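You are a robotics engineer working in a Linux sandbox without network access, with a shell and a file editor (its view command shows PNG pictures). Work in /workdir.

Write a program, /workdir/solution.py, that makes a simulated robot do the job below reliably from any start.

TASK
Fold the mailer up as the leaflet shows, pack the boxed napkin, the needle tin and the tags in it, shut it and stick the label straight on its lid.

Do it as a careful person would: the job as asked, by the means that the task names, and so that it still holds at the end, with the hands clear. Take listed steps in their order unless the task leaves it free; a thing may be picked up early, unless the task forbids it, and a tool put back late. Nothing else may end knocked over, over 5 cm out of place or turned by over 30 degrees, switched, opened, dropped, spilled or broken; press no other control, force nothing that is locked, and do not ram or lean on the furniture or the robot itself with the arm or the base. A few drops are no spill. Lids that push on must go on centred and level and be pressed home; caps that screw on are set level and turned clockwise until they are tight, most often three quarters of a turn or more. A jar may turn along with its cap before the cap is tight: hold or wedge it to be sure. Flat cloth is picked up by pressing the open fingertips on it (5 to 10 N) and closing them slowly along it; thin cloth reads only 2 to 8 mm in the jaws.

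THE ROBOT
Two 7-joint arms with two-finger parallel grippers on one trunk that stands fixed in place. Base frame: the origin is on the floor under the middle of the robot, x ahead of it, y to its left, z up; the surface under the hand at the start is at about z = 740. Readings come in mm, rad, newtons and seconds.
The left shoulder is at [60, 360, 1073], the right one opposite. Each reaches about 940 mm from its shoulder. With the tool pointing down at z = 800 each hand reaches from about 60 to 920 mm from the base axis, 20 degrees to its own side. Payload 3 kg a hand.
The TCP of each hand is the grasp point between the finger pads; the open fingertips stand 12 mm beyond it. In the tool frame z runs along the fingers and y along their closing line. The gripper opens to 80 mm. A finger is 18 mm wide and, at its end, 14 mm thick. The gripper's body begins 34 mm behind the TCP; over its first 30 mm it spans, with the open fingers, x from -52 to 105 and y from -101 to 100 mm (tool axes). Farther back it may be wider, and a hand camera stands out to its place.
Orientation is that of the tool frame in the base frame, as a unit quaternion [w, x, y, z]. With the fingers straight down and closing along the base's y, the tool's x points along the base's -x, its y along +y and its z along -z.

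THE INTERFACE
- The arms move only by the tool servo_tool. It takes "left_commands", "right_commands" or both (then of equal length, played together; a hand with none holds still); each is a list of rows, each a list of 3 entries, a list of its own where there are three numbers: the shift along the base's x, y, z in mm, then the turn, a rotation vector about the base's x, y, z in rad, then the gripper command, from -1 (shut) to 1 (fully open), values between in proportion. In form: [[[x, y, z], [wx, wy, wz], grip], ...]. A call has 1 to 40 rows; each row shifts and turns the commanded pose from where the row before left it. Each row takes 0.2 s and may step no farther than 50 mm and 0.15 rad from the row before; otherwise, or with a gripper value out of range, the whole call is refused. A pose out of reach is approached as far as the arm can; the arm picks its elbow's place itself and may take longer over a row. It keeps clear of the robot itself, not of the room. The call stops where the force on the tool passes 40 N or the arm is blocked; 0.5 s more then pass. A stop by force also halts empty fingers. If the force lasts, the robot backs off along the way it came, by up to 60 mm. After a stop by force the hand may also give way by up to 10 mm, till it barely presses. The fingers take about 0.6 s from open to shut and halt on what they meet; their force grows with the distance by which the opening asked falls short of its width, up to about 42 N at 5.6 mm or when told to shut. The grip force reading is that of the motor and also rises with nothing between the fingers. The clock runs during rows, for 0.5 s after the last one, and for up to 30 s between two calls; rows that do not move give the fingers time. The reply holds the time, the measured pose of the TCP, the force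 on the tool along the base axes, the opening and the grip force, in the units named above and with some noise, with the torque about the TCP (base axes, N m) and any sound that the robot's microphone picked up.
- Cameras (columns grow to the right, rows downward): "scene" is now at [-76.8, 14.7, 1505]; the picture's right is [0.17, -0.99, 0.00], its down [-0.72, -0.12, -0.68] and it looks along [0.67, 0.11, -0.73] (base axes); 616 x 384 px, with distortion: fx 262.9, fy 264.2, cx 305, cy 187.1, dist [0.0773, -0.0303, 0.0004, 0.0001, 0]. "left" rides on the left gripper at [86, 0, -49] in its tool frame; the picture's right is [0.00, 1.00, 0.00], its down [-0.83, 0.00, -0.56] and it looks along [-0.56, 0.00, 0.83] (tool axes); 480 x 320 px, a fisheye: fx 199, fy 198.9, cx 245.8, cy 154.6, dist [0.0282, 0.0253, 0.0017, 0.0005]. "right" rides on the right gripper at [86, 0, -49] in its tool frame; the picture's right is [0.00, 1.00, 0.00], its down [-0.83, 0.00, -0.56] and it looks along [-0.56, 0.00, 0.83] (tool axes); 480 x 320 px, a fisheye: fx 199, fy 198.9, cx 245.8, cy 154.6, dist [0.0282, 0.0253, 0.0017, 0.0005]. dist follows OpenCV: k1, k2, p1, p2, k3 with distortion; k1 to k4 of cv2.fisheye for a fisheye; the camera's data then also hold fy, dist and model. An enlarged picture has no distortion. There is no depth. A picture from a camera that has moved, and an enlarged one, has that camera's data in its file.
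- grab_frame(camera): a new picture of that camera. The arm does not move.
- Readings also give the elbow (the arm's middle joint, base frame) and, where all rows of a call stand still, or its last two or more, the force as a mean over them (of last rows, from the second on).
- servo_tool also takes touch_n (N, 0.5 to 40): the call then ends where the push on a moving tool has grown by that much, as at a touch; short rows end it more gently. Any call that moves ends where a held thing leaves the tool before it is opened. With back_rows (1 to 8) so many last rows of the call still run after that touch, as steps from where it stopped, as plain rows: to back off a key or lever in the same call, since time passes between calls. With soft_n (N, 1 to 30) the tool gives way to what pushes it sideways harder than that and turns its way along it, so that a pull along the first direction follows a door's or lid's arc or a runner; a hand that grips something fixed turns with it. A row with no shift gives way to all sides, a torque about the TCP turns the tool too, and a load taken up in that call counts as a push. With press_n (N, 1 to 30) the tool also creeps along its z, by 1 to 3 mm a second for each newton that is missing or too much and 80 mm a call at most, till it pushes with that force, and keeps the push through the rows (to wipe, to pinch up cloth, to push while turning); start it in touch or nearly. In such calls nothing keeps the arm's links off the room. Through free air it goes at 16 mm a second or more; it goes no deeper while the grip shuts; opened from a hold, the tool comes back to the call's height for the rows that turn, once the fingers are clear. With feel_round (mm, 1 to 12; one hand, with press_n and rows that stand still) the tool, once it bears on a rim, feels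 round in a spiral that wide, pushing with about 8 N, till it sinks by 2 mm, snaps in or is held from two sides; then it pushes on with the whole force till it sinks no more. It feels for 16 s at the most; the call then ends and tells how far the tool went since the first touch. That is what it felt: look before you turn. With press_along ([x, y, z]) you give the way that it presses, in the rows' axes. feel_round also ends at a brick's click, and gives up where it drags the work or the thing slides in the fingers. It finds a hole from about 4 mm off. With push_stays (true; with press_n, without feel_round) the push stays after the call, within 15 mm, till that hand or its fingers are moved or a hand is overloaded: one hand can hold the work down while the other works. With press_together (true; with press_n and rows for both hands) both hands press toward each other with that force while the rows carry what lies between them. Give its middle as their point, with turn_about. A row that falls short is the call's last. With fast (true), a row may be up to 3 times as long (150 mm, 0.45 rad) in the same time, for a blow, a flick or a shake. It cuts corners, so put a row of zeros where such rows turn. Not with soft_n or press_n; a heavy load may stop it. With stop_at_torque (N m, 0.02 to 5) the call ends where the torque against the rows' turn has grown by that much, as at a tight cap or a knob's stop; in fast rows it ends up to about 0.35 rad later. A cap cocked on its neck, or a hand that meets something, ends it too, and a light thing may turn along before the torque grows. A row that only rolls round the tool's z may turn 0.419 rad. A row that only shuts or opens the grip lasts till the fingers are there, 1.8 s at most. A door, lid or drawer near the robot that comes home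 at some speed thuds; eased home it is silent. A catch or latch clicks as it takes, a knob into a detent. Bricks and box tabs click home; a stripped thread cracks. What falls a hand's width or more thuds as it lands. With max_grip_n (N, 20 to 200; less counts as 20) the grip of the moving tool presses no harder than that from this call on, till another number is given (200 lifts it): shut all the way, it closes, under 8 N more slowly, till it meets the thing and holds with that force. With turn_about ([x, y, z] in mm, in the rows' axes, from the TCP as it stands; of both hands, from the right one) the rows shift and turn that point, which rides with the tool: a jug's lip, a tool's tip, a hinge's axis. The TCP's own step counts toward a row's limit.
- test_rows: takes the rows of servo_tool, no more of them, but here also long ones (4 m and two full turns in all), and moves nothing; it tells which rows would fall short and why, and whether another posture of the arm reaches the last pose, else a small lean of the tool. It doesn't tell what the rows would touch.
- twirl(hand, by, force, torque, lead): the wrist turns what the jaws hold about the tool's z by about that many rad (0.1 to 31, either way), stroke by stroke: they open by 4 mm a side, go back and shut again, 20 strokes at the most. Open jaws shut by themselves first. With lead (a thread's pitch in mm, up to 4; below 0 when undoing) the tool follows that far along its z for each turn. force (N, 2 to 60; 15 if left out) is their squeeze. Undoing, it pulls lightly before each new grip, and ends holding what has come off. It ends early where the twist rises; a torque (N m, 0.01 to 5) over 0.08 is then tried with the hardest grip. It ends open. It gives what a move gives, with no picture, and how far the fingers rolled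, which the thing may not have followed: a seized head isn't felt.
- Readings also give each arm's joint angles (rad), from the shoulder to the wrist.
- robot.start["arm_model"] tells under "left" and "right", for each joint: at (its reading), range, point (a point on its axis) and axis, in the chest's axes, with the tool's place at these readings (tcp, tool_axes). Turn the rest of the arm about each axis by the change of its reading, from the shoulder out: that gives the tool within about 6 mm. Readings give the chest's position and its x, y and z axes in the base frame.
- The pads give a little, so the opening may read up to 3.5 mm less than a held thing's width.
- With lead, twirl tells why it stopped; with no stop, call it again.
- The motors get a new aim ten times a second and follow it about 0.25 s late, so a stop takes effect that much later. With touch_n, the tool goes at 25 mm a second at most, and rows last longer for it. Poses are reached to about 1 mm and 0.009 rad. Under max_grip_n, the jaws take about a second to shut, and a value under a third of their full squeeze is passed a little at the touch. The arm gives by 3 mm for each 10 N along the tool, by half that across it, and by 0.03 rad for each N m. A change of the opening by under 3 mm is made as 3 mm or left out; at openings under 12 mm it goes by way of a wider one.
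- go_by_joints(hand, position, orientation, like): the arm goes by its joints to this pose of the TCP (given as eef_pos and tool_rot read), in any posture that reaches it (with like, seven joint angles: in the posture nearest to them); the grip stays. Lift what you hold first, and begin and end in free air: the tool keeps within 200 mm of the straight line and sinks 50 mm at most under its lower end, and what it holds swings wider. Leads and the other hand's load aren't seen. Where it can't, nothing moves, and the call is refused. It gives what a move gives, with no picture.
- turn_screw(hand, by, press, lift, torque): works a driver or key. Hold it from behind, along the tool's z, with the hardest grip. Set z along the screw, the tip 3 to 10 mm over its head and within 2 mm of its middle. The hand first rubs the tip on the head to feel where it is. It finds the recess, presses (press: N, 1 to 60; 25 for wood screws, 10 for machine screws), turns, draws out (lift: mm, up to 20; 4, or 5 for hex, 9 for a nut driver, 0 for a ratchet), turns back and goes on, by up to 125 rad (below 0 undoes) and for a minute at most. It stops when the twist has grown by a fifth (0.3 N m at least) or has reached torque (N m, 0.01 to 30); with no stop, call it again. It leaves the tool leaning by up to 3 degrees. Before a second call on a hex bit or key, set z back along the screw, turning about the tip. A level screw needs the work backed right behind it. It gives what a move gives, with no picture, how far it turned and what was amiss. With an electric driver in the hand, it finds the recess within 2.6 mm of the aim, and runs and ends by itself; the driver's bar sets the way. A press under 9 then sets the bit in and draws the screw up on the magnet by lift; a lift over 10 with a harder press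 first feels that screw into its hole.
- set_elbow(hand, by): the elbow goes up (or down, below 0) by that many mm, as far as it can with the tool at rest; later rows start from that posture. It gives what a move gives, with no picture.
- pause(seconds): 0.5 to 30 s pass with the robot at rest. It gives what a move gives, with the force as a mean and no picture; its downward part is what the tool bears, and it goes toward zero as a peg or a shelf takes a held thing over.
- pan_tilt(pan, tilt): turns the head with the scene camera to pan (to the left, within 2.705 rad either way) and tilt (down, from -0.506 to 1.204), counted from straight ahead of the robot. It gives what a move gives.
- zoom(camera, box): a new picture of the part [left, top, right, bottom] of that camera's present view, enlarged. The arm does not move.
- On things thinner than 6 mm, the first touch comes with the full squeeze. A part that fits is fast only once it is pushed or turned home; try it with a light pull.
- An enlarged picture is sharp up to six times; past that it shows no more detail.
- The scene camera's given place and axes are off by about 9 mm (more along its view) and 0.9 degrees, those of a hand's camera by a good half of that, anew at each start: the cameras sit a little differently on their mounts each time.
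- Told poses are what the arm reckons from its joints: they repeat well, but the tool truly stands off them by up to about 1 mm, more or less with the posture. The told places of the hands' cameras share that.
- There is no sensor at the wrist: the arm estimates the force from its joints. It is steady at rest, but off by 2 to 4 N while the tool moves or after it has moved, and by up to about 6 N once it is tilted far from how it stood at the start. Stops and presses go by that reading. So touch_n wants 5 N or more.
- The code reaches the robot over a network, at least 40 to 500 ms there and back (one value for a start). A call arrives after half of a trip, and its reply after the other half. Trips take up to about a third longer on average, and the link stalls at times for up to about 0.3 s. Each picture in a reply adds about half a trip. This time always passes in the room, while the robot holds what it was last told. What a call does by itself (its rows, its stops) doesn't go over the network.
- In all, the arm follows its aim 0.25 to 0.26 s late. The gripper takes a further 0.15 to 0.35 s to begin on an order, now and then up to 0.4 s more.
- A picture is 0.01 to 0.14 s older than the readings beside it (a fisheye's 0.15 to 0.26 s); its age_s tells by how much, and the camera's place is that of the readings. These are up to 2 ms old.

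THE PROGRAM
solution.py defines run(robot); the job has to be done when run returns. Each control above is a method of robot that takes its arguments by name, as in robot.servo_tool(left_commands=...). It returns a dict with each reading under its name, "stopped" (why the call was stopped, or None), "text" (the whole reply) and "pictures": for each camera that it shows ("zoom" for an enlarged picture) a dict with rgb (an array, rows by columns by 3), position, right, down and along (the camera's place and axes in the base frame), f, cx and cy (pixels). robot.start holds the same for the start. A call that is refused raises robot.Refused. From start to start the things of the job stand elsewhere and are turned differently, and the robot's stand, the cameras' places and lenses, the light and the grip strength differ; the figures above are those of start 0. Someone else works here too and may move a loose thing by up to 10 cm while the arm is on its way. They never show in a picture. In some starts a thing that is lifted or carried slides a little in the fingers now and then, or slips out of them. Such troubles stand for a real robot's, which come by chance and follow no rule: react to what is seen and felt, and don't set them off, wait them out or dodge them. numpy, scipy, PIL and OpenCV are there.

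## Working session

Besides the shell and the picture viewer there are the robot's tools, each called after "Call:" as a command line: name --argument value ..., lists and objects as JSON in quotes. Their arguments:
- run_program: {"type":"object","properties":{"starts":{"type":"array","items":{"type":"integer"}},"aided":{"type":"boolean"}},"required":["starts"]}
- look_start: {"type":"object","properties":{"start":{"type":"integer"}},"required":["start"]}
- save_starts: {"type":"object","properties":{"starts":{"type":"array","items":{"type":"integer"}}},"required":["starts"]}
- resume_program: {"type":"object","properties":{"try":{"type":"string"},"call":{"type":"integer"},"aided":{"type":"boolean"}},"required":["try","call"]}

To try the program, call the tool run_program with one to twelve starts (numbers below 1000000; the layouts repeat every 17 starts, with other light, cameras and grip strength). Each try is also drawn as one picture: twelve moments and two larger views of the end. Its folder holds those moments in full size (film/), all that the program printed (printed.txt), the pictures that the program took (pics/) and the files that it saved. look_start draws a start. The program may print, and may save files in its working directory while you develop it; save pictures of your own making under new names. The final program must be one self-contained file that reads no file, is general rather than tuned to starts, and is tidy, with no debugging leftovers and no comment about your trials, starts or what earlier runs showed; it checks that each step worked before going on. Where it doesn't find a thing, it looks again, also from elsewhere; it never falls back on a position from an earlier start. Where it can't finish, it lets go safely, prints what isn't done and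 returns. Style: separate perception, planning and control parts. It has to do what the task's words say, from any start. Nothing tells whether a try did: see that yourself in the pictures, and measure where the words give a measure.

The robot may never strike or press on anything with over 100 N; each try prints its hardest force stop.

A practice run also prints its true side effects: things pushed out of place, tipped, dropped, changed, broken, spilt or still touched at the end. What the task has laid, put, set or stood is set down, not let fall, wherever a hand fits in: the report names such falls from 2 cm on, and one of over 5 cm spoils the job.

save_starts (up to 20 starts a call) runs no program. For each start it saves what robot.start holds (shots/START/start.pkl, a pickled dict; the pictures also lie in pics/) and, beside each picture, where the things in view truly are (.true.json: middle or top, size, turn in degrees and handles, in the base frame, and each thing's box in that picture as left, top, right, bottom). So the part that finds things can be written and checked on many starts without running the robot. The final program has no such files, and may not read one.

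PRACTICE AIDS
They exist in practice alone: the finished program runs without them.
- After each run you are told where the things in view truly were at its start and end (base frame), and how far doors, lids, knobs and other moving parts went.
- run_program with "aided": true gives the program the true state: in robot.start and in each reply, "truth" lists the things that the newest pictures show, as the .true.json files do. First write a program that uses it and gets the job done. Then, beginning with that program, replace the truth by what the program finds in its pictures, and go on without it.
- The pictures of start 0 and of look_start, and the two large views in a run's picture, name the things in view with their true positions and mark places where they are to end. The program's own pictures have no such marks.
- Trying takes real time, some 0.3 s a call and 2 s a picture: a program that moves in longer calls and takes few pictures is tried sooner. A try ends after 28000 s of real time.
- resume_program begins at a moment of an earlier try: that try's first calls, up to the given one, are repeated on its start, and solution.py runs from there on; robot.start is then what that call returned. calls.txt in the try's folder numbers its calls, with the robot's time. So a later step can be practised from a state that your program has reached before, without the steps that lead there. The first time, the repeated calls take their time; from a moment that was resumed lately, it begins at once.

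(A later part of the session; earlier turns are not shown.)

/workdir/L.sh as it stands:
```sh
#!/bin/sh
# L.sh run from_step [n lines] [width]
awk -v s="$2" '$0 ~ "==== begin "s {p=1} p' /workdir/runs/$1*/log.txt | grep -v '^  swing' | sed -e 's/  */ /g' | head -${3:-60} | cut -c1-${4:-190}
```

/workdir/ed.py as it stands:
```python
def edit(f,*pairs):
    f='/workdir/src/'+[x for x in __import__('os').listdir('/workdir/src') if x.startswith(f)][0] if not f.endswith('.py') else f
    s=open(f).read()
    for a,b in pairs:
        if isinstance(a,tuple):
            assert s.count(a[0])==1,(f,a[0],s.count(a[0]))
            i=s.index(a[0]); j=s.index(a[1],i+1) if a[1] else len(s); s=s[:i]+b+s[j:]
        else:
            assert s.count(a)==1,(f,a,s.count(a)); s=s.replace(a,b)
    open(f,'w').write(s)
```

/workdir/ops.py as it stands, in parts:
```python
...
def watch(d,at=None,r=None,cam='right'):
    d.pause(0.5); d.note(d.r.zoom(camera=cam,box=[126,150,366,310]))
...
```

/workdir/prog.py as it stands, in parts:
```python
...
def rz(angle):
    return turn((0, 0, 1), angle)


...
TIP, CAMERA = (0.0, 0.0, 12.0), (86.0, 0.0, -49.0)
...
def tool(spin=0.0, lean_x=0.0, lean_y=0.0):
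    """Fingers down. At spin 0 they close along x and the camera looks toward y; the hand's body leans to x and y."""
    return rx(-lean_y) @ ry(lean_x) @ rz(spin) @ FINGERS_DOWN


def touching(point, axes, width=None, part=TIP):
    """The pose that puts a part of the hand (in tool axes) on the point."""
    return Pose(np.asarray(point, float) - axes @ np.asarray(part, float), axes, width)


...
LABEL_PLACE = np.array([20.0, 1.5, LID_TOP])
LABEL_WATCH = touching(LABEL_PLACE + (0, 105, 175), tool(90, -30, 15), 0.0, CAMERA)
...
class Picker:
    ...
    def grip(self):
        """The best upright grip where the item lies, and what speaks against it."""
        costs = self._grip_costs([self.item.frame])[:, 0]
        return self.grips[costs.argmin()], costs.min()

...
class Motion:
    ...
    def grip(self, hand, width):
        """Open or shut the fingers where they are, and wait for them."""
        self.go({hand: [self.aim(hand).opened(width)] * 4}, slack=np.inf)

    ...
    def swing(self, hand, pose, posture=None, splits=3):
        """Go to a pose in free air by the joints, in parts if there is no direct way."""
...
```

```bash
cd /workdir; sed -n 300,570p src/p7_job.py; cat src/p9_run.py
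```

```text
            self.see(*HANDS)
            if self.mailer.offset(goal) > 25:
                raise Trouble("the blank did not follow the hands")


class Folding:
    """Folds the blank into an open box."""

    WORK = Frame(500, 210, -90)

    def __init__(self, bench):
        self.bench, self.motion, self.folds = bench, bench.motion, bench.folds
        self.done = set()

    def _feel_edge(self, hand, flap):
        """Set the fingertips on the table and against a flat flap's edge. Gives their height and the flap as felt."""
        motion = self.motion
        height = self.bench.touch_table({hand: flap.at_edge(0, -8, 0)})[hand]
        motion.go({hand: flap.at_edge(0, -3.5, height)}, step=1.5)
        for push in (3, 5, 7, 9):
            motion.go({hand: flap.at_edge(0, push, height)}, step=1)
            lag = motion.lag(hand) @ flap.outward
            if lag > 2.5:
                break
        return height, flap.shifted(np.clip(push - lag - 0.3, -4, 6))

    def _lift(self, crease):
        """Raise a flat flap by friction on its edge, in two strokes, and get the fingers behind it."""
        motion, hand = self.motion, crease.hand
        for push in (5.3, 6.5, 7.5):
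            height, flap = self._feel_edge(hand, crease.flap)
            for top in (28, 50):
                motion.go({hand: flap.at_edge(0, push, height)}, step=1)
                motion.go({hand: flap.stroke(top, push, height)}, step=8)
                motion.go({hand: [flap.off_edge(angle) for angle in np.linspace(top, 6, 4)]}, step=15)
                if top < 50:
                    motion.go({hand: [flap.at_edge(0, -8, height), flap.at_edge(0, -3.5, height)]}, step=2)
            motion.go({hand: crease._replace(flap=flap).sweep()}, step=8)
            if self.bench.likeliest(self.bench.eyes.views(hand), crease.panel, (0, 75)):
                return
            motion.go({hand: [flap.off_edge(angle) for angle in (75, 55, 35, 15)] + [flap.at_edge(0, -9, 10)]}, step=12)
            self.bench.see(*HANDS)
        raise Trouble(f"the {crease.panel} would not lift")

    def _fold_over(self, crease):
        self._lift(crease)
        self.motion.go({crease.hand: crease.over()}, step=8)
        self.folds[crease.panel] = crease.rest

    def _begin(self, crease, task):
        self.bench.bring(task)
        self.bench.approach(crease.ready(), 10)
        self.bench.bear_down(OTHER[crease.hand], crease.hold, crease.flap.outward)
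        self._fold_over(crease)

    def _single(self, panel, task, seconds):
        crease = CREASES[panel]
        self._begin(crease, task)
        self.motion.pause(seconds)
        self.motion.go({crease.hand: crease.release()}, step=10)

    def left_inner_wall(self):
        self._single("left inner", crease_task(self.WORK, "left inner", "right inner"), 5)

    def right_inner_wall(self):
        self._single("right inner", crease_task(self.WORK, "left inner", "right inner"), 5)

    def wings(self):
        motion, right, left = self.motion, CREASES["right wing"], CREASES["left wing"]
        self._begin(right, crease_task(self.WORK, "right wing", "left wing"))
        motion.go({"right": right.pressed(5, 8)}, step=2)
        self.folds["right wing"] = 175
        motion.go({"left": [motion.aim("left").raised(15), left.flap.at_edge(0, -8, 60), left.flap.at_edge(0, -9, 12)]})
        self.bench.see("left", known=150)
        self._fold_over(left)
        motion.pause(12)
        motion.go({"left": left.release(), "right": right.release()}, step=10)
        self.folds["right wing"] = right.rest

    def tuck_flap(self):
        self._single("tuck", crease_task(Frame(490, 210, -35), "tuck"), 8)

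    def _take_wing(self):
        """The left hand pinches its wing. Gives the angles that the back wall and the lid are at."""
        motion, start = self.motion, (self.folds.get("back", 0), self.folds.get("lid", 0))
        motion.rise(["left"], 120)
        motion.swing("left", on_wing(*start, -72, 125))
        motion.go({"left": on_wing(*start, -72, 85, 50)})
        self.bench.see("left", known=150)
        motion.go({"left": on_wing(*start, -72, 32, 50)}, step=20)
        motion.go({"left": on_wing(*start, -74, 22, 50)}, step=1)
        self.bench.pinch("left")
        return start

    def front_and_back(self):
        """The right hand folds the front wall and pins it while the left one folds back wall and lid into a Z."""
        motion, front = self.motion, CREASES["front"]
        if self.folds.get("back", 0) < 30:
            self._begin(front, back_task())
            motion.go({"right": front.pressed(4, 6).shifted(y=-4)}, step=2)
            self.folds["front"] = 154
            motion.go({"left": wing_path(self._take_wing(), (22, 0), (35, -45), (65, -72))}, step=4, turn_step=0.05)
            motion.go({"left": wing_path((65, -72), (34, -42))}, step=6)
            motion.go({"right": front.release()}, step=6)
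            start = 34, -42
        else:
            self.bench.approach({"right": FRONT_STOP.pose(-14, 12, 30)}, 10)
            start = self._take_wing()
        motion.go({"right": [FRONT_STOP.pose(-14, 11, 30), FRONT_STOP.pose(-2.5, 11, 30)]}, step=3)
        motion.go({"left": wing_path(start, (95, -98), (130, -122), (162, -146))}, step=4, turn_step=0.05, slack=20)
        for further in (6, 11, 15, 19):
            if motion.force("left")[1] < 18:
                motion.go({"left": on_wing(162, -146).shifted(y=-further)}, step=1.5, slack=25)
        motion.pause(12)
        motion.go({"left": on_wing(162, -146)}, step=3, slack=25)
        motion.go({"left": wing_path((162, -146), (130, -122), (100, -92))}, step=6, turn_step=0.05)
        self.bench.let_go("left")
        motion.go({"right": FRONT_STOP.pose(-20, 12, 30)})
        self.folds.update({"front": 90, "back": 85, "lid": -88, "left wing": 90})
        self.folds.update({f"{hand} {end} ear": -20 for hand in HANDS for end in ("front", "back")})

    def _ears(self, hand):
        """One hand folds both ears of its side while the other holds the far inner wall."""
        bench, motion, holder = self.bench, self.motion, OTHER[hand]
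        ears = [ear for ear in (Ear(hand, "back"), Ear(hand, "front"))
                if ear.panel not in self.done or self.folds[ear.panel] < 0]
        if not ears:
            return
        goal = bench.planner.placement(ears_task(hand), self.folds, bench.mailer)
        bench.take_hold(holder, on_inner_wall(holder, width=50))
        bench.slide([holder], goal)
        motion.go({holder: [on_inner_wall(holder, lean) for lean in (6, 12)]}, step=3, turn_step=0.07)
        motion.swing(hand, ears[0].ready().raised(120))
        motion.go({hand: ears[0].ready().raised(100)})
        bench.see(hand)
        for ear in ears:
            motion.go({hand: ear.ready().raised(110)})
            motion.go({hand: ear.ready()}, step=20)
            motion.go({hand: ear.close_in()}, step=5)
            motion.go({hand: ear.quarter()}, turn_step=0.1)
            motion.go({hand: ear.over()}, step=4, slack=8)
            motion.pause(6)
            motion.go({hand: ear.release()}, step=10)
            motion.rise([hand], 150)
            self.folds.update({ear.panel: 92, ear.wall: ear.wall_rest})
            self.done.add(ear.panel)
        motion.go({holder: on_inner_wall(holder)}, step=3, turn_step=0.07)
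        bench.let_go(holder)

    def right_ears(self):
        self._ears("right")

    def left_ears(self):
        self._ears("left")

    def _draw_back_wall(self, hand, back, lid):
        """Draw the back wall upright by a wing, so that its ears lie under the wall tops."""
        motion = self.motion
        grip = on_wing(back, lid, SIDES[hand] * 73, 36, 50, spin=0)
        motion.go({hand: [grip.raised(75), grip]}, step=20)
        self.bench.pinch(hand)
        upright = motion.aim(hand).shifted(y=-65 * cos(back), z=2)
        motion.go({hand: [upright.shifted(y=-3), upright.shifted(y=2)]}, step=2)

    def _raise_wall(self, hand, side):
        """Crease the outer wall by its inner wall, and let it spring back half way."""
        motion = self.motion
        motion.go({hand: [side.lift(0, 0, 50).raised(110), side.lift(0, 0, 50)]}, step=20)
        self.bench.pinch(hand)
        motion.go({hand: side.raising()[:4]}, step=5, turn_step=0.07, slack=9)
        motion.go({hand: side.raising()[4:]}, step=5, turn_step=0.07)
        self.folds.update({hand + " outer": 48, hand + " inner": 15})
        motion.pause(8)
        motion.go({hand: [side.lift(72, -15), side.lift(54, 0)]}, step=5, turn_step=0.06)
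        motion.go({hand: [side.lift(54, 0, width) for width in (20, 40, 40, 40)] + [side.lift(54, 0, 40, 85)]}, step=15)

    def _roll_in(self, hand, side):
        """Bring the inner wall down over the ears, with a finger on either side of the double wall."""
        motion = self.motion
        if self.folds[hand + " outer"] > 80:
            motion.go({hand: [side.straddling()[0].raised(60), *side.straddling()]}, step=6)
        elif self.folds[hand + " inner"] > 40:
            motion.go({hand: side.regaining()}, step=6)
        else:
            motion.go({hand: side.behind()}, step=20)
            motion.go({hand: side.rolling()}, step=6)
            motion.go({hand: side.straddling()}, step=4)
        self.folds.update({hand + " outer": 51, hand + " top": 40, hand + " inner": 62})
        motion.go({hand: side.squeezing()})

    def _press_tab(self, hand, side):
        """Squeeze the inner wall flat on the ears, rocking its tab over the slot, and press it down with the palm."""
        motion = self.motion
        for lean in (-2, -5, -1, -6):
            motion.go({hand: side.palm(75, lean, 0)}, step=1, turn_step=0.02)
            motion.grip(hand, 4)
            if motion.width(hand) < 11.5:
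                break
        motion.grip(hand, 8)
        for height in (70, 67, 64, 61, 58, 56):
            if motion.force(hand)[2] < 27:
                motion.go({hand: side.palm(height, -3, 8)}, step=1, slack=20)
        motion.pause(3)
        motion.go({hand: side.palm(70, -2, 8)}, step=2)

    def _change_hold(self, hand, side):
        """The other hand goes over from the front wall to the back one."""
        motion, holder = self.motion, OTHER[hand]
        self.bench.let_go(holder)
        motion.go({holder: [motion.aim(holder).shifted(x=-40 * side.side, z=60),
                            touching((-135 * side.side, 60, 160), tool(), 50)]}, step=25)
        motion.grip(hand, 15)
        self._draw_back_wall(holder, 80, -88)

    def _lock(self, hand, side):
        """Press the tab till it clicks.

        The wall's top catches on an end wall that leans in, and on the ear of one that leans far out.
        So before each press the other hand eases its end wall along y, or changes its hold.
        """
        motion, holder, clicks = self.motion, OTHER[hand], self.motion.clicks
        for ease in (-2.5, -2.5, 3.5) if "back" in self.bench.fixed else (-2.5, None, 3.5, -5):
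            if ease:
                motion.go({holder: motion.aim(holder).shifted(y=ease)}, step=1)
            else:
                self._change_hold(hand, side)
            self._press_tab(hand, side)
            if motion.clicks > clicks:
                return

    def _side(self, hand):
        """One hand locks its wall while the other holds the front wall."""
        bench, motion, side, holder = self.bench, self.motion, Side(hand), OTHER[hand]
        clicks, stood = motion.clicks, self.folds.get(hand + " outer", 0) > 80
        bench.bring(side_task(hand))
        bench.approach({hand: side.lift(0, 0, 50).raised(60), holder: side.front_hold(80, 50).drawn_back(60)}, 0)
        motion.go({holder: side.front_hold(80, 50)}, step=20)
        motion.go({holder: [side.front_hold(*way) for way in ((83, 30), (86, 20), (88, 10), (91, 0))]}, step=2)
        bench.pinch(holder)
        motion.go({holder: side.front_hold().raised(-3)}, step=2)
        self.folds["front"] = 90
        if self.folds["back"] < 80:
            self._draw_back_wall(hand, bench.seen_folds["back"], bench.seen_folds["lid"])
            motion.go({hand: motion.aim(hand).shifted(y=4)}, step=2)
            bench.let_go(hand)
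            motion.rise([hand], 140)
            self.folds["back"] = 84
        if self.folds.get(hand + " outer", 0) < 25:
            self._raise_wall(hand, side)
        self._roll_in(hand, side)
        self._lock(hand, side)
        motion.go({hand: [side.palm(72, 0, 26)] * 3 + [side.palm(150, 0, 26).shifted(x=3 * side.side)]}, step=15)
        bench.let_go(holder)
        if motion.clicks == clicks and not stood:
            raise Trouble("the tab has not clicked")
        bench.confirm({hand + " outer": (89.5, 51)})
        locked = ["front", "back", *(f"{hand} {part}" for part in ("outer", "top", "inner", "front ear", "back ear"))]
        self.folds.update(dict.fromkeys(locked, 89.5))
        bench.fixed.update(locked)

    def left_side(self):
        self._side("left")

    def right_side(self):
        self._side("right")


class Step(NamedTuple):
    """A step of the job, and for each panel that it folds the stages from folded to not folded."""

    name: str
    action: object
    stages: dict = {}


def steps(bench):
    folding, packing, finishing = Folding(bench), Packing(bench), Finishing(bench)

    def flaps(*panels):
        return {panel: (CREASES[panel].rest, 40, 0) for panel in panels}

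    def ears(hand):
        return {f"{hand} {end} ear": (92, 35, -25) for end in ("front", "back")}

    def side(hand):
        return {hand + " outer": (89.5, 50, 0)}

    return [
        Step("find the things", bench.survey),
        Step("crease the left inner wall", folding.left_inner_wall, flaps("left inner")),
        Step("crease the right inner wall", folding.right_inner_wall, flaps("right inner")),
        Step("fold the lid's wings", folding.wings, flaps("right wing", "left wing")),
        Step("fold the tuck flap", folding.tuck_flap, flaps("tuck")),
        Step("raise the front and back walls", folding.front_and_back,
             {**flaps("front"), "back": (85, 60, 40, 20, 0), "lid": (-88, -65, -45, -20, 0)}),
        Step("fold the right ears in", folding.right_ears, ears("right")),
        Step("fold the left ears in", folding.left_ears, ears("left")),
        Step("lock the left wall", folding.left_side, side("left")),
        Step("lock the right wall", folding.right_side, side("right")),
        Step("set the box ready", packing.place_box),
        Step("pack the boxed napkin", packing.napkin),
        Step("pack the needle tin", packing.needle_tin),
        Step("pack the tags", packing.tags),
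        Step("shut the lid", finishing.lid, {"lid": (90, 65, 40, 10, -30, -88)}),
        Step("lay the label on the lid", finishing.lay_label),
        Step("press the label on", finishing.press_label)]


def perform(bench, step, attempts=4):
    """Do a step and check it. After a mishap, get clear, look again and repeat it. Tells whether it is done."""
    for attempt in range(attempts):
        try:
            if attempt:
                bench.withdraw()
            if attempt and step.stages:
                bench.reassess(step.stages)
            step.action()
            if step.stages:
                bench.confirm(step.stages)
            return True
        except Trouble as trouble:
            print(f"Trying to {step.name}: {trouble}.")
    return False


def leave(bench):
    """End with empty hands, clear of everything."""
    for _ in range(3):
        try:
            bench.withdraw()
            if bench.source:
                bench.put_back()
            bench.hover({}, BASE)
            return
        except Trouble as trouble:
            print(f"Trying to get the hands clear: {trouble}.")


def run(robot):
    bench = Bench(robot)
    remaining = steps(bench)
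    while remaining and perform(bench, remaining[0]):
        remaining.pop(0)
    leave(bench)
    print("Not done: " + "; ".join(step.name for step in remaining) + "." if remaining else "The job is done.")
```

```bash
cd /workdir; python3 - <<'E'
from ed import edit
edit('p4',("LABEL_WATCH = touching(LABEL_PLACE + (0, 105, 175), tool(90, -30, 15), 0.0, CAMERA)\n",""),
("    def pin(self, z):",'''    def watch(self):
        """The other hand's camera facing the held label, clear of this hand."""
        return touching(LABEL_PLACE + rz(self.slant) @ (0, 145, 175), rz(self.slant) @ tool(90, -30, 25), 0.0, CAMERA)

    def pin(self, z):'''))
edit('p8',('motion.swing("left", LABEL_WATCH)','motion.swing("left", self.grip.watch())'),('"left": LABEL_WATCH}','"left": self.grip.watch()}'))
E
for s in 0 14 2 3; do echo "#### $s"; grep -E "TROUBLE|STOP" runs/098_start$s/log.txt | grep -v "go_by_joints was" | cut -c1-260; done; ./L.sh 098_start0 right_ears 60 200
```

```text
#### 0
   STOP _lift:1784 stopped in row 3 (left hand): the force on the tool passed its limit a
  TROUBLE ('a hand was held back',) ['perform:2298', 'right_ears:1900', '_ears:1890', 'go:1408'] F92.8 B64 L-88 T67 lo3 li86 lfe-24 lbe-13 lw90 ro-2 rt2 ri87 rfe96 rbe90 rw94
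   STOP _roll_in:1938 stopped in row 8 (left hand): the held thing left the tool; the comman
   STOP _roll_in:1938 stopped in row 8 (right hand): the held thing left the tool; the comma
  TROUBLE ('the tab has not clicked',) ['perform:2298', 'right_side:2014', '_side:2004'] F90.9 B88.5 L-89 T66 lo90 lt77 li102 lfe90 lbe90 lw91 ro52 rt41 ri66 rfe89 rbe89 rw94
  TROUBLE ('the mailer does not look as it should',) ['perform:2298', 'place_box:2026', 'bring:1740', 'take_hold:1729', 'approach:1526', 'see:1588'] F90.8 B89.2 L-88 T66 lo90 lt77 li102 lfe90 lbe90 lw91 ro90 rt77 ri102 rfe90 rbe90 rw90
#### 14
  TROUBLE ('the mailer does not look as it should',) ['perform:2298', 'left_inner_wall:1812', '_single:1807', '_begin:1800', 'bring:1750', 'see:1588'] rfe2
#### 2
   STOP _lift:1784 stopped in row 2 (left hand): the force on the tool passed its limit a
   STOP _roll_in:1938 stopped in row 8 (left hand): the held thing left the tool; the comman
   STOP _roll_in:1938 stopped in row 8 (right hand): the held thing left the tool; the comma
   STOP approach:1527 stopped in row 3 (right hand): the held thing left the tool; the comma
  TROUBLE ('the boxed napkin has left the fingers',) ['perform:2298', 'napkin:2128', '_stow:2119', '_set_in:2096'] F90.6 B89.2 L-87 T66 lo90 lt83 li96 lfe90 lbe89 lw86 ro90 rt78 ri101 rfe90 rbe90 rw90
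   STOP hover:1505 stopped in row 4 (right hand): the held thing left the tool; the comma
  TROUBLE ('the needle tin has left the fingers',) ['perform:2298', 'needle_tin:2131', '_stow:2119', '_set_in:2096'] F90.6 B89.2 L-87 T66 lo90 lt83 li96 lfe90 lbe89 lw86 ro90 rt78 ri101 rfe90 rbe90 rw90
#### 3
   STOP _roll_in:1938 stopped in row 8 (left hand): the held thing left the tool; the comman
   STOP _roll_in:1938 stopped in row 8 (right hand): the held thing left the tool; the comma
==== begin right_ears
 hover:1511 t573 l at(-122,147,176) lag(1,0,0) F(-1,-2,0) w40 r at(20,-143,180) lag(-1,1,1) F(0,-1,0) w44 | F91.4 B81 L-89 T67 li90 lfe-25 lbe-16 lw90 rfe-25 rw102
 hover:1517 t582 l at(-160,0,175) lag(-1,0,0) F(-4,0,1) w50 | F91.4 B81 L-89 T67 lt6 li90 lfe-25 lbe-16 lw90
 SEE see:1581 1 (517,221,-36) sup 209 mis 0.00 err[1.6 1.7] yaw0.8 li94/90 lw95/90 T62/67 F90/91 B83/81 L-91/-89 lfe-1/-25 lbe-16/-16
 approach:1525 t585 l at(-160,0,107) lag(0,0,0) F(-2,-1,-1) w50 | F91.4 B81 L-89 T67 lt6 li90 lfe-25 lbe-16 lw90
 SEE see:1581 1 (517,220,-36) sup 150 mis 0.06 err[1.5 1.8] yaw0.8 li94/90 lw92/90 T68/67 F93/91 B81/81 L-90/-89 lfe-2/-25 lbe-18/-16
 approach:1527 t588 l at(-160,0,81) lag(0,0,0) F(-2,-2,1) w50 | F91.4 B81 L-89 T67 lt6 li90 lfe-25 lbe-16 lw90
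 take_hold:1730 t590 l at(-160,0,36) lag(0,0,0) F(-3,-2,-1) w50 | F91.4 B81 L-89 T67 lt6 li90 lfe-25 lbe-16 lw90
 pinch:1691 t592 l at(-160,0,36) lag(0,0,0) F(-3,-2,-1) w3 | F91.3 B81 L-89 T67 lt5 li85 lfe-25 lbe-16 lw90
 slide:1724 t596 l at(-141,56,36) lag(0,0,0) F(-3,-2,-1) w3 | F91.1 B80 L-88 T67 lt4 li86 lfe-25 lbe-16 lw90
 _ears:1881 t598 l at(-167,0,35) lag(0,0,3) F(0,-3,11) w3 | F91.1 B80 L-88 T67 li79 lfe-25 lbe-16 lw90
 _ears:1883 t602 r at(117,63,132) lag(0,-1,0) F(2,0,0) w76 | L-88 li79 lfe-25 lbe-16 lw90 ri87 rbe-16 rw102
 SEE see:1581 1 (507,206,-63) sup 191 mis 0.01 err[1.1 2.5] yaw0.3 li81/79 ri87/87 rw95/102 lw88/90 L-88/-88 lfe-20/-25 lbe-23/-16 rbe-14/-16
 _ears:1886 t605 r at(117,63,142) lag(0,0,0) F(1,0,1) w76 | L-88 li79 lfe-25 lbe-16 lw90 ri87 rbe-16 rw102
 _ears:1887 t607 r at(117,63,32) lag(0,0,0) F(0,1,1) w76 | li79 lfe-25 lbe-16 rt2 ri87 rbe-16 rw102
 _ears:1888 t610 r at(117,22,32) lag(0,0,0) F(1,2,2) w62 | li79 lfe-25 lbe-16 rt2 ri87 rfe-24 rbe2
 _ears:1889 t614 r at(56,19,40) lag(0,-1,0) F(1,1,0) w62 | F91.1 B90.2 li79 lfe-25 lbe-16 rfe-24 rbe90
 _ears:1890 t619 r at(24,46,38) lag(0,0,0) F(2,-1,2) w62 | F91.1 B60 L-88 lo-2 li79 lfe-25 lbe-15 rbe153 rw94
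 _ears:1892 t628 r at(55,19,39) lag(0,-1,-1) F(1,1,1) w62 | F91.1 B64 lo-2 li79 lfe-24 lbe-15 rfe-24 rbe92
 _ears:1893 t630 r at(55,19,150) lag(0,-1,0) F(1,1,0) w62 | F91.1 B64 lo-2 li79 lfe-24 lbe-15 rfe-24 rbe90 rw94
 _ears:1886 t634 r at(117,-64,141) lag(0,-1,-1) F(2,1,0) w76 | F91.1 lo-2 li79 lfe-24 lbe-15 lw90 ri87 rfe-24 rbe90
 _ears:1887 t636 r at(117,-64,32) lag(0,-1,0) F(0,0,1) w76 | lo-2 li79 lfe-24 lbe-15 rt2 ri87 rfe-24 rbe90
 _ears:1888 t638 r at(117,-45,31) lag(0,0,-1) F(1,0,1) w16 | lo-2 li79 lfe-24 lbe-15 rt2 ri87 rfe-7 rbe90
 _ears:1889 t643 r at(71,-21,40) lag(0,-1,0) F(3,1,0) w32 | F92.0 li79 lfe-24 lbe-15 ro-2 ri87 rfe89 rbe90
 TROUBLE ('a hand was held back',) ['perform:2298', 'right_ears:1900', '_ears:1890', 'go:1408'] F92.8 B64 L-88 T67 lo3 li86 lfe-24 lbe-13 lw90 ro-2 rt2 ri87 rfe96 rbe90 rw94
 _ears:1890 t648 r at(51,-45,39) lag(12,1,1) F(22,1,6) w34 | F92.8 lo3 li86 lfe-24 lbe-13 ro-2 ri87 rfe96 rbe90
 withdraw:1702 t651 l at(-172,1,35) lag(0,0,0) F(0,-2,-2) w3 r at(52,-45,38) lag(1,-1,-1) F(0,1,1) w32 | F65 lt2 li76 lfe-24 lbe-13 ri87 rfe136 rbe90
 let_go:1696 t653 l at(-171,2,35) lag(0,0,0) F(-1,-3,-1) w18 | F74 lt4 li77 lfe-24 lbe-13 ri87 rfe94 rbe90
 let_go:1697 t654 l at(-182,1,79) lag(-1,0,0) F(-3,-2,-1) w18 | F75 lt4 li78 lfe-24 rt2 ri87 rfe92 rbe90
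 let_go:1696 t656 r at(52,-46,38) lag(1,-1,-1) F(1,1,0) w32 | F75 lt4 li78 lfe-24 rt2 ri87 rfe92 rbe90
 let_go:1697 t657 r at(51,-46,83) lag(0,-1,-1) F(1,1,-1) w32 | F75 lt4 li78 lfe-24 lbe-13 ri87 rfe83 rbe90
 withdraw:1707 t660 l at(-181,1,180) lag(0,0,0) F(-3,-1,-2) w18 r at(52,-46,174) lag(1,-1,-1) F(0,1,1) w32 | F75 lt4 li78 lfe-24 lbe-13 lw90 ri87 rfe83 rbe90 rw94
 hover:1511 t661 l at(-253,37,180) lag(0,0,0) F(0,-3,-1) w18 r at(123,-81,174) lag(1,-1,-1) F(1,1,1) w32 | F75 lt4 li78 lbe-13 rt2 ri87 rfe83 rbe90 rw94
 hover:1517 t671 l at(-90,30,260) lag(0,0,0) F(-3,0,1) w18 | F75 B78 L-87 T67 li78 lfe-24 lbe-13 lw90 rw94
 SEE reassess:1659 2 (492,221,-70) sup 196 mis 0.42 err[2.7 1.7] yaw0.9 
 LIKE reassess:1661 right front ear 92 true 83 {92: 0, 35: -7, -25: -172}
 LIKE reassess:1661 right back ear 92 true 90 {92: 0, 35: -838, -25: -923}
 SEE reassess:1659 2 (492,221,-70) sup 199 mis 0.40 err[2.8 1.7] yaw0.8 
 LIKE reassess:1661 right front ear 92 true 83 {92: 0, 35: -7, -25: -168}
 LIKE reassess:1661 right back ear 92 true 90 {92: 0, 35: -838, -25: -922}
 hover:1517 t678 l at(-160,0,176) lag(0,0,0) F(-1,-1,0) w50 | F75 B78 L-87 T67 lt4 li78 lfe-24 lbe-13 lw90
 SEE see:1581 1 (492,218,-70) sup 158 mis 0.01 err[0.5 3.1] yaw0.8 li84/78 lw95/90 T66/67 F77/75 B78/78 L-87/-87 lfe-23/-24 lbe-11/-13
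 approach:1525 t681 l at(-160,0,106) lag(0,0,0) F(-1,-3,-1) w50 | F75 B78 L-87 T67 lt4 li78 lfe-24 lbe-13 lw90
 SEE see:1581 1 (490,219,-70) sup 120 mis 0.17 err[1.2 4.6] yaw1.2 li84/78 lw85/90 T65/67 F104/75 B75/78 L-84/-87 lfe-38/-24 lbe-15/-13
 approach:1527 t684 l at(-159,0,81) lag(0,0,0) F(-2,-3,0) w50 | F75 B78 L-87 T67 lt4 li78 lfe-24 lbe-13 lw90
 take_hold:1730 t686 l at(-160,0,36) lag(0,0,0) F(-2,-2,0) w50 | F75 B78 L-87 T67 lt4 li78 lfe-24 lbe-13 lw90
 pinch:1691 t688 l at(-160,0,36) lag(0,0,0) F(-2,-2,0) w3 | F75 B78 L-87 T67 lt6 li84 lfe-24 lbe-13 lw90
 slide:1724 t690 l at(-140,-9,36) lag(0,0,0) F(-1,-2,0) w3 | F75 B77 L-86 T67 lt5 li84 lfe-24 lbe-13 lw90
 _ears:1881 t692 l at(-166,1,35) lag(0,0,3) F(-1,-2,10) w3 | F75 B77 L-86 T67 li78 lfe-24 lbe-13 lw90
 _ears:1883 t697 r at(117,-64,133) lag(0,0,1) F(0,0,1) w76 | li78 lfe-24 lbe-13 lw90 ri87 rfe83 rbe90
 SEE see:1581 1 (511,210,-64) sup 61 mis 0.36 err[ 3.2 -1.7] yaw0.7 li90/78 ri89/87 lw90/90 lfe-20/-24 lbe-20/-13 rfe92/83 rbe92/90
 SEE see:1584 2 (510,207,-63) sup 224 mis 0.00 err[1.2 0.8] yaw-0.0 li80/78 ri92/87 lw96/90 lfe-24/-24 lbe-20/-13 rfe96/83 rbe95/90
 _ears:1886 t700 r at(117,-64,142) lag(0,0,0) F(1,1,0) w76 | li78 lfe-24 lbe-13 lw90 ri87 rfe83 rbe90
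 _ears:1887 t702 r at(117,-63,33) lag(0,0,1) F(-1,1,1) w76 | li78 lfe-24 lbe-13 rt3 ri87 rfe83 rbe90
 _ears:1888 t704 r at(117,-45,32) lag(0,0,0) F(2,0,0) w16 | li78 lfe-24 lbe-13 rt3 ri87 rfe83 rbe90
 _ears:1889 t709 r at(71,-19,40) lag(1,0,0) F(2,1,1) w32 | F73 li78 lfe-24 lbe-13 ri87 rfe138 rbe90
 _ears:1890 t715 r at(40,-46,39) lag(1,0,1) F(1,2,1) w33 | F68 B77 li78 lfe-24 lbe-13 rfe163 rbe90
 _ears:1892 t724 r at(71,-19,40) lag(1,0,0) F(0,1,0) w32 | F73 li78 lfe-24 lbe-13 ri87 rfe96 rbe90
 _ears:1893 t726 r at(71,-20,149) lag(1,-1,-1) F(2,1,0) w32 | F74 li78 lfe-24 lbe-13 lw90 ri87 rfe95 rbe90
 _ears:1896 t727 l at(-160,0,36) lag(-1,0,0) F(-4,-2,-2) w3 | F74 lt3 li86 lfe-24 lbe-13 lw90 ri87 rfe95 rbe90
```

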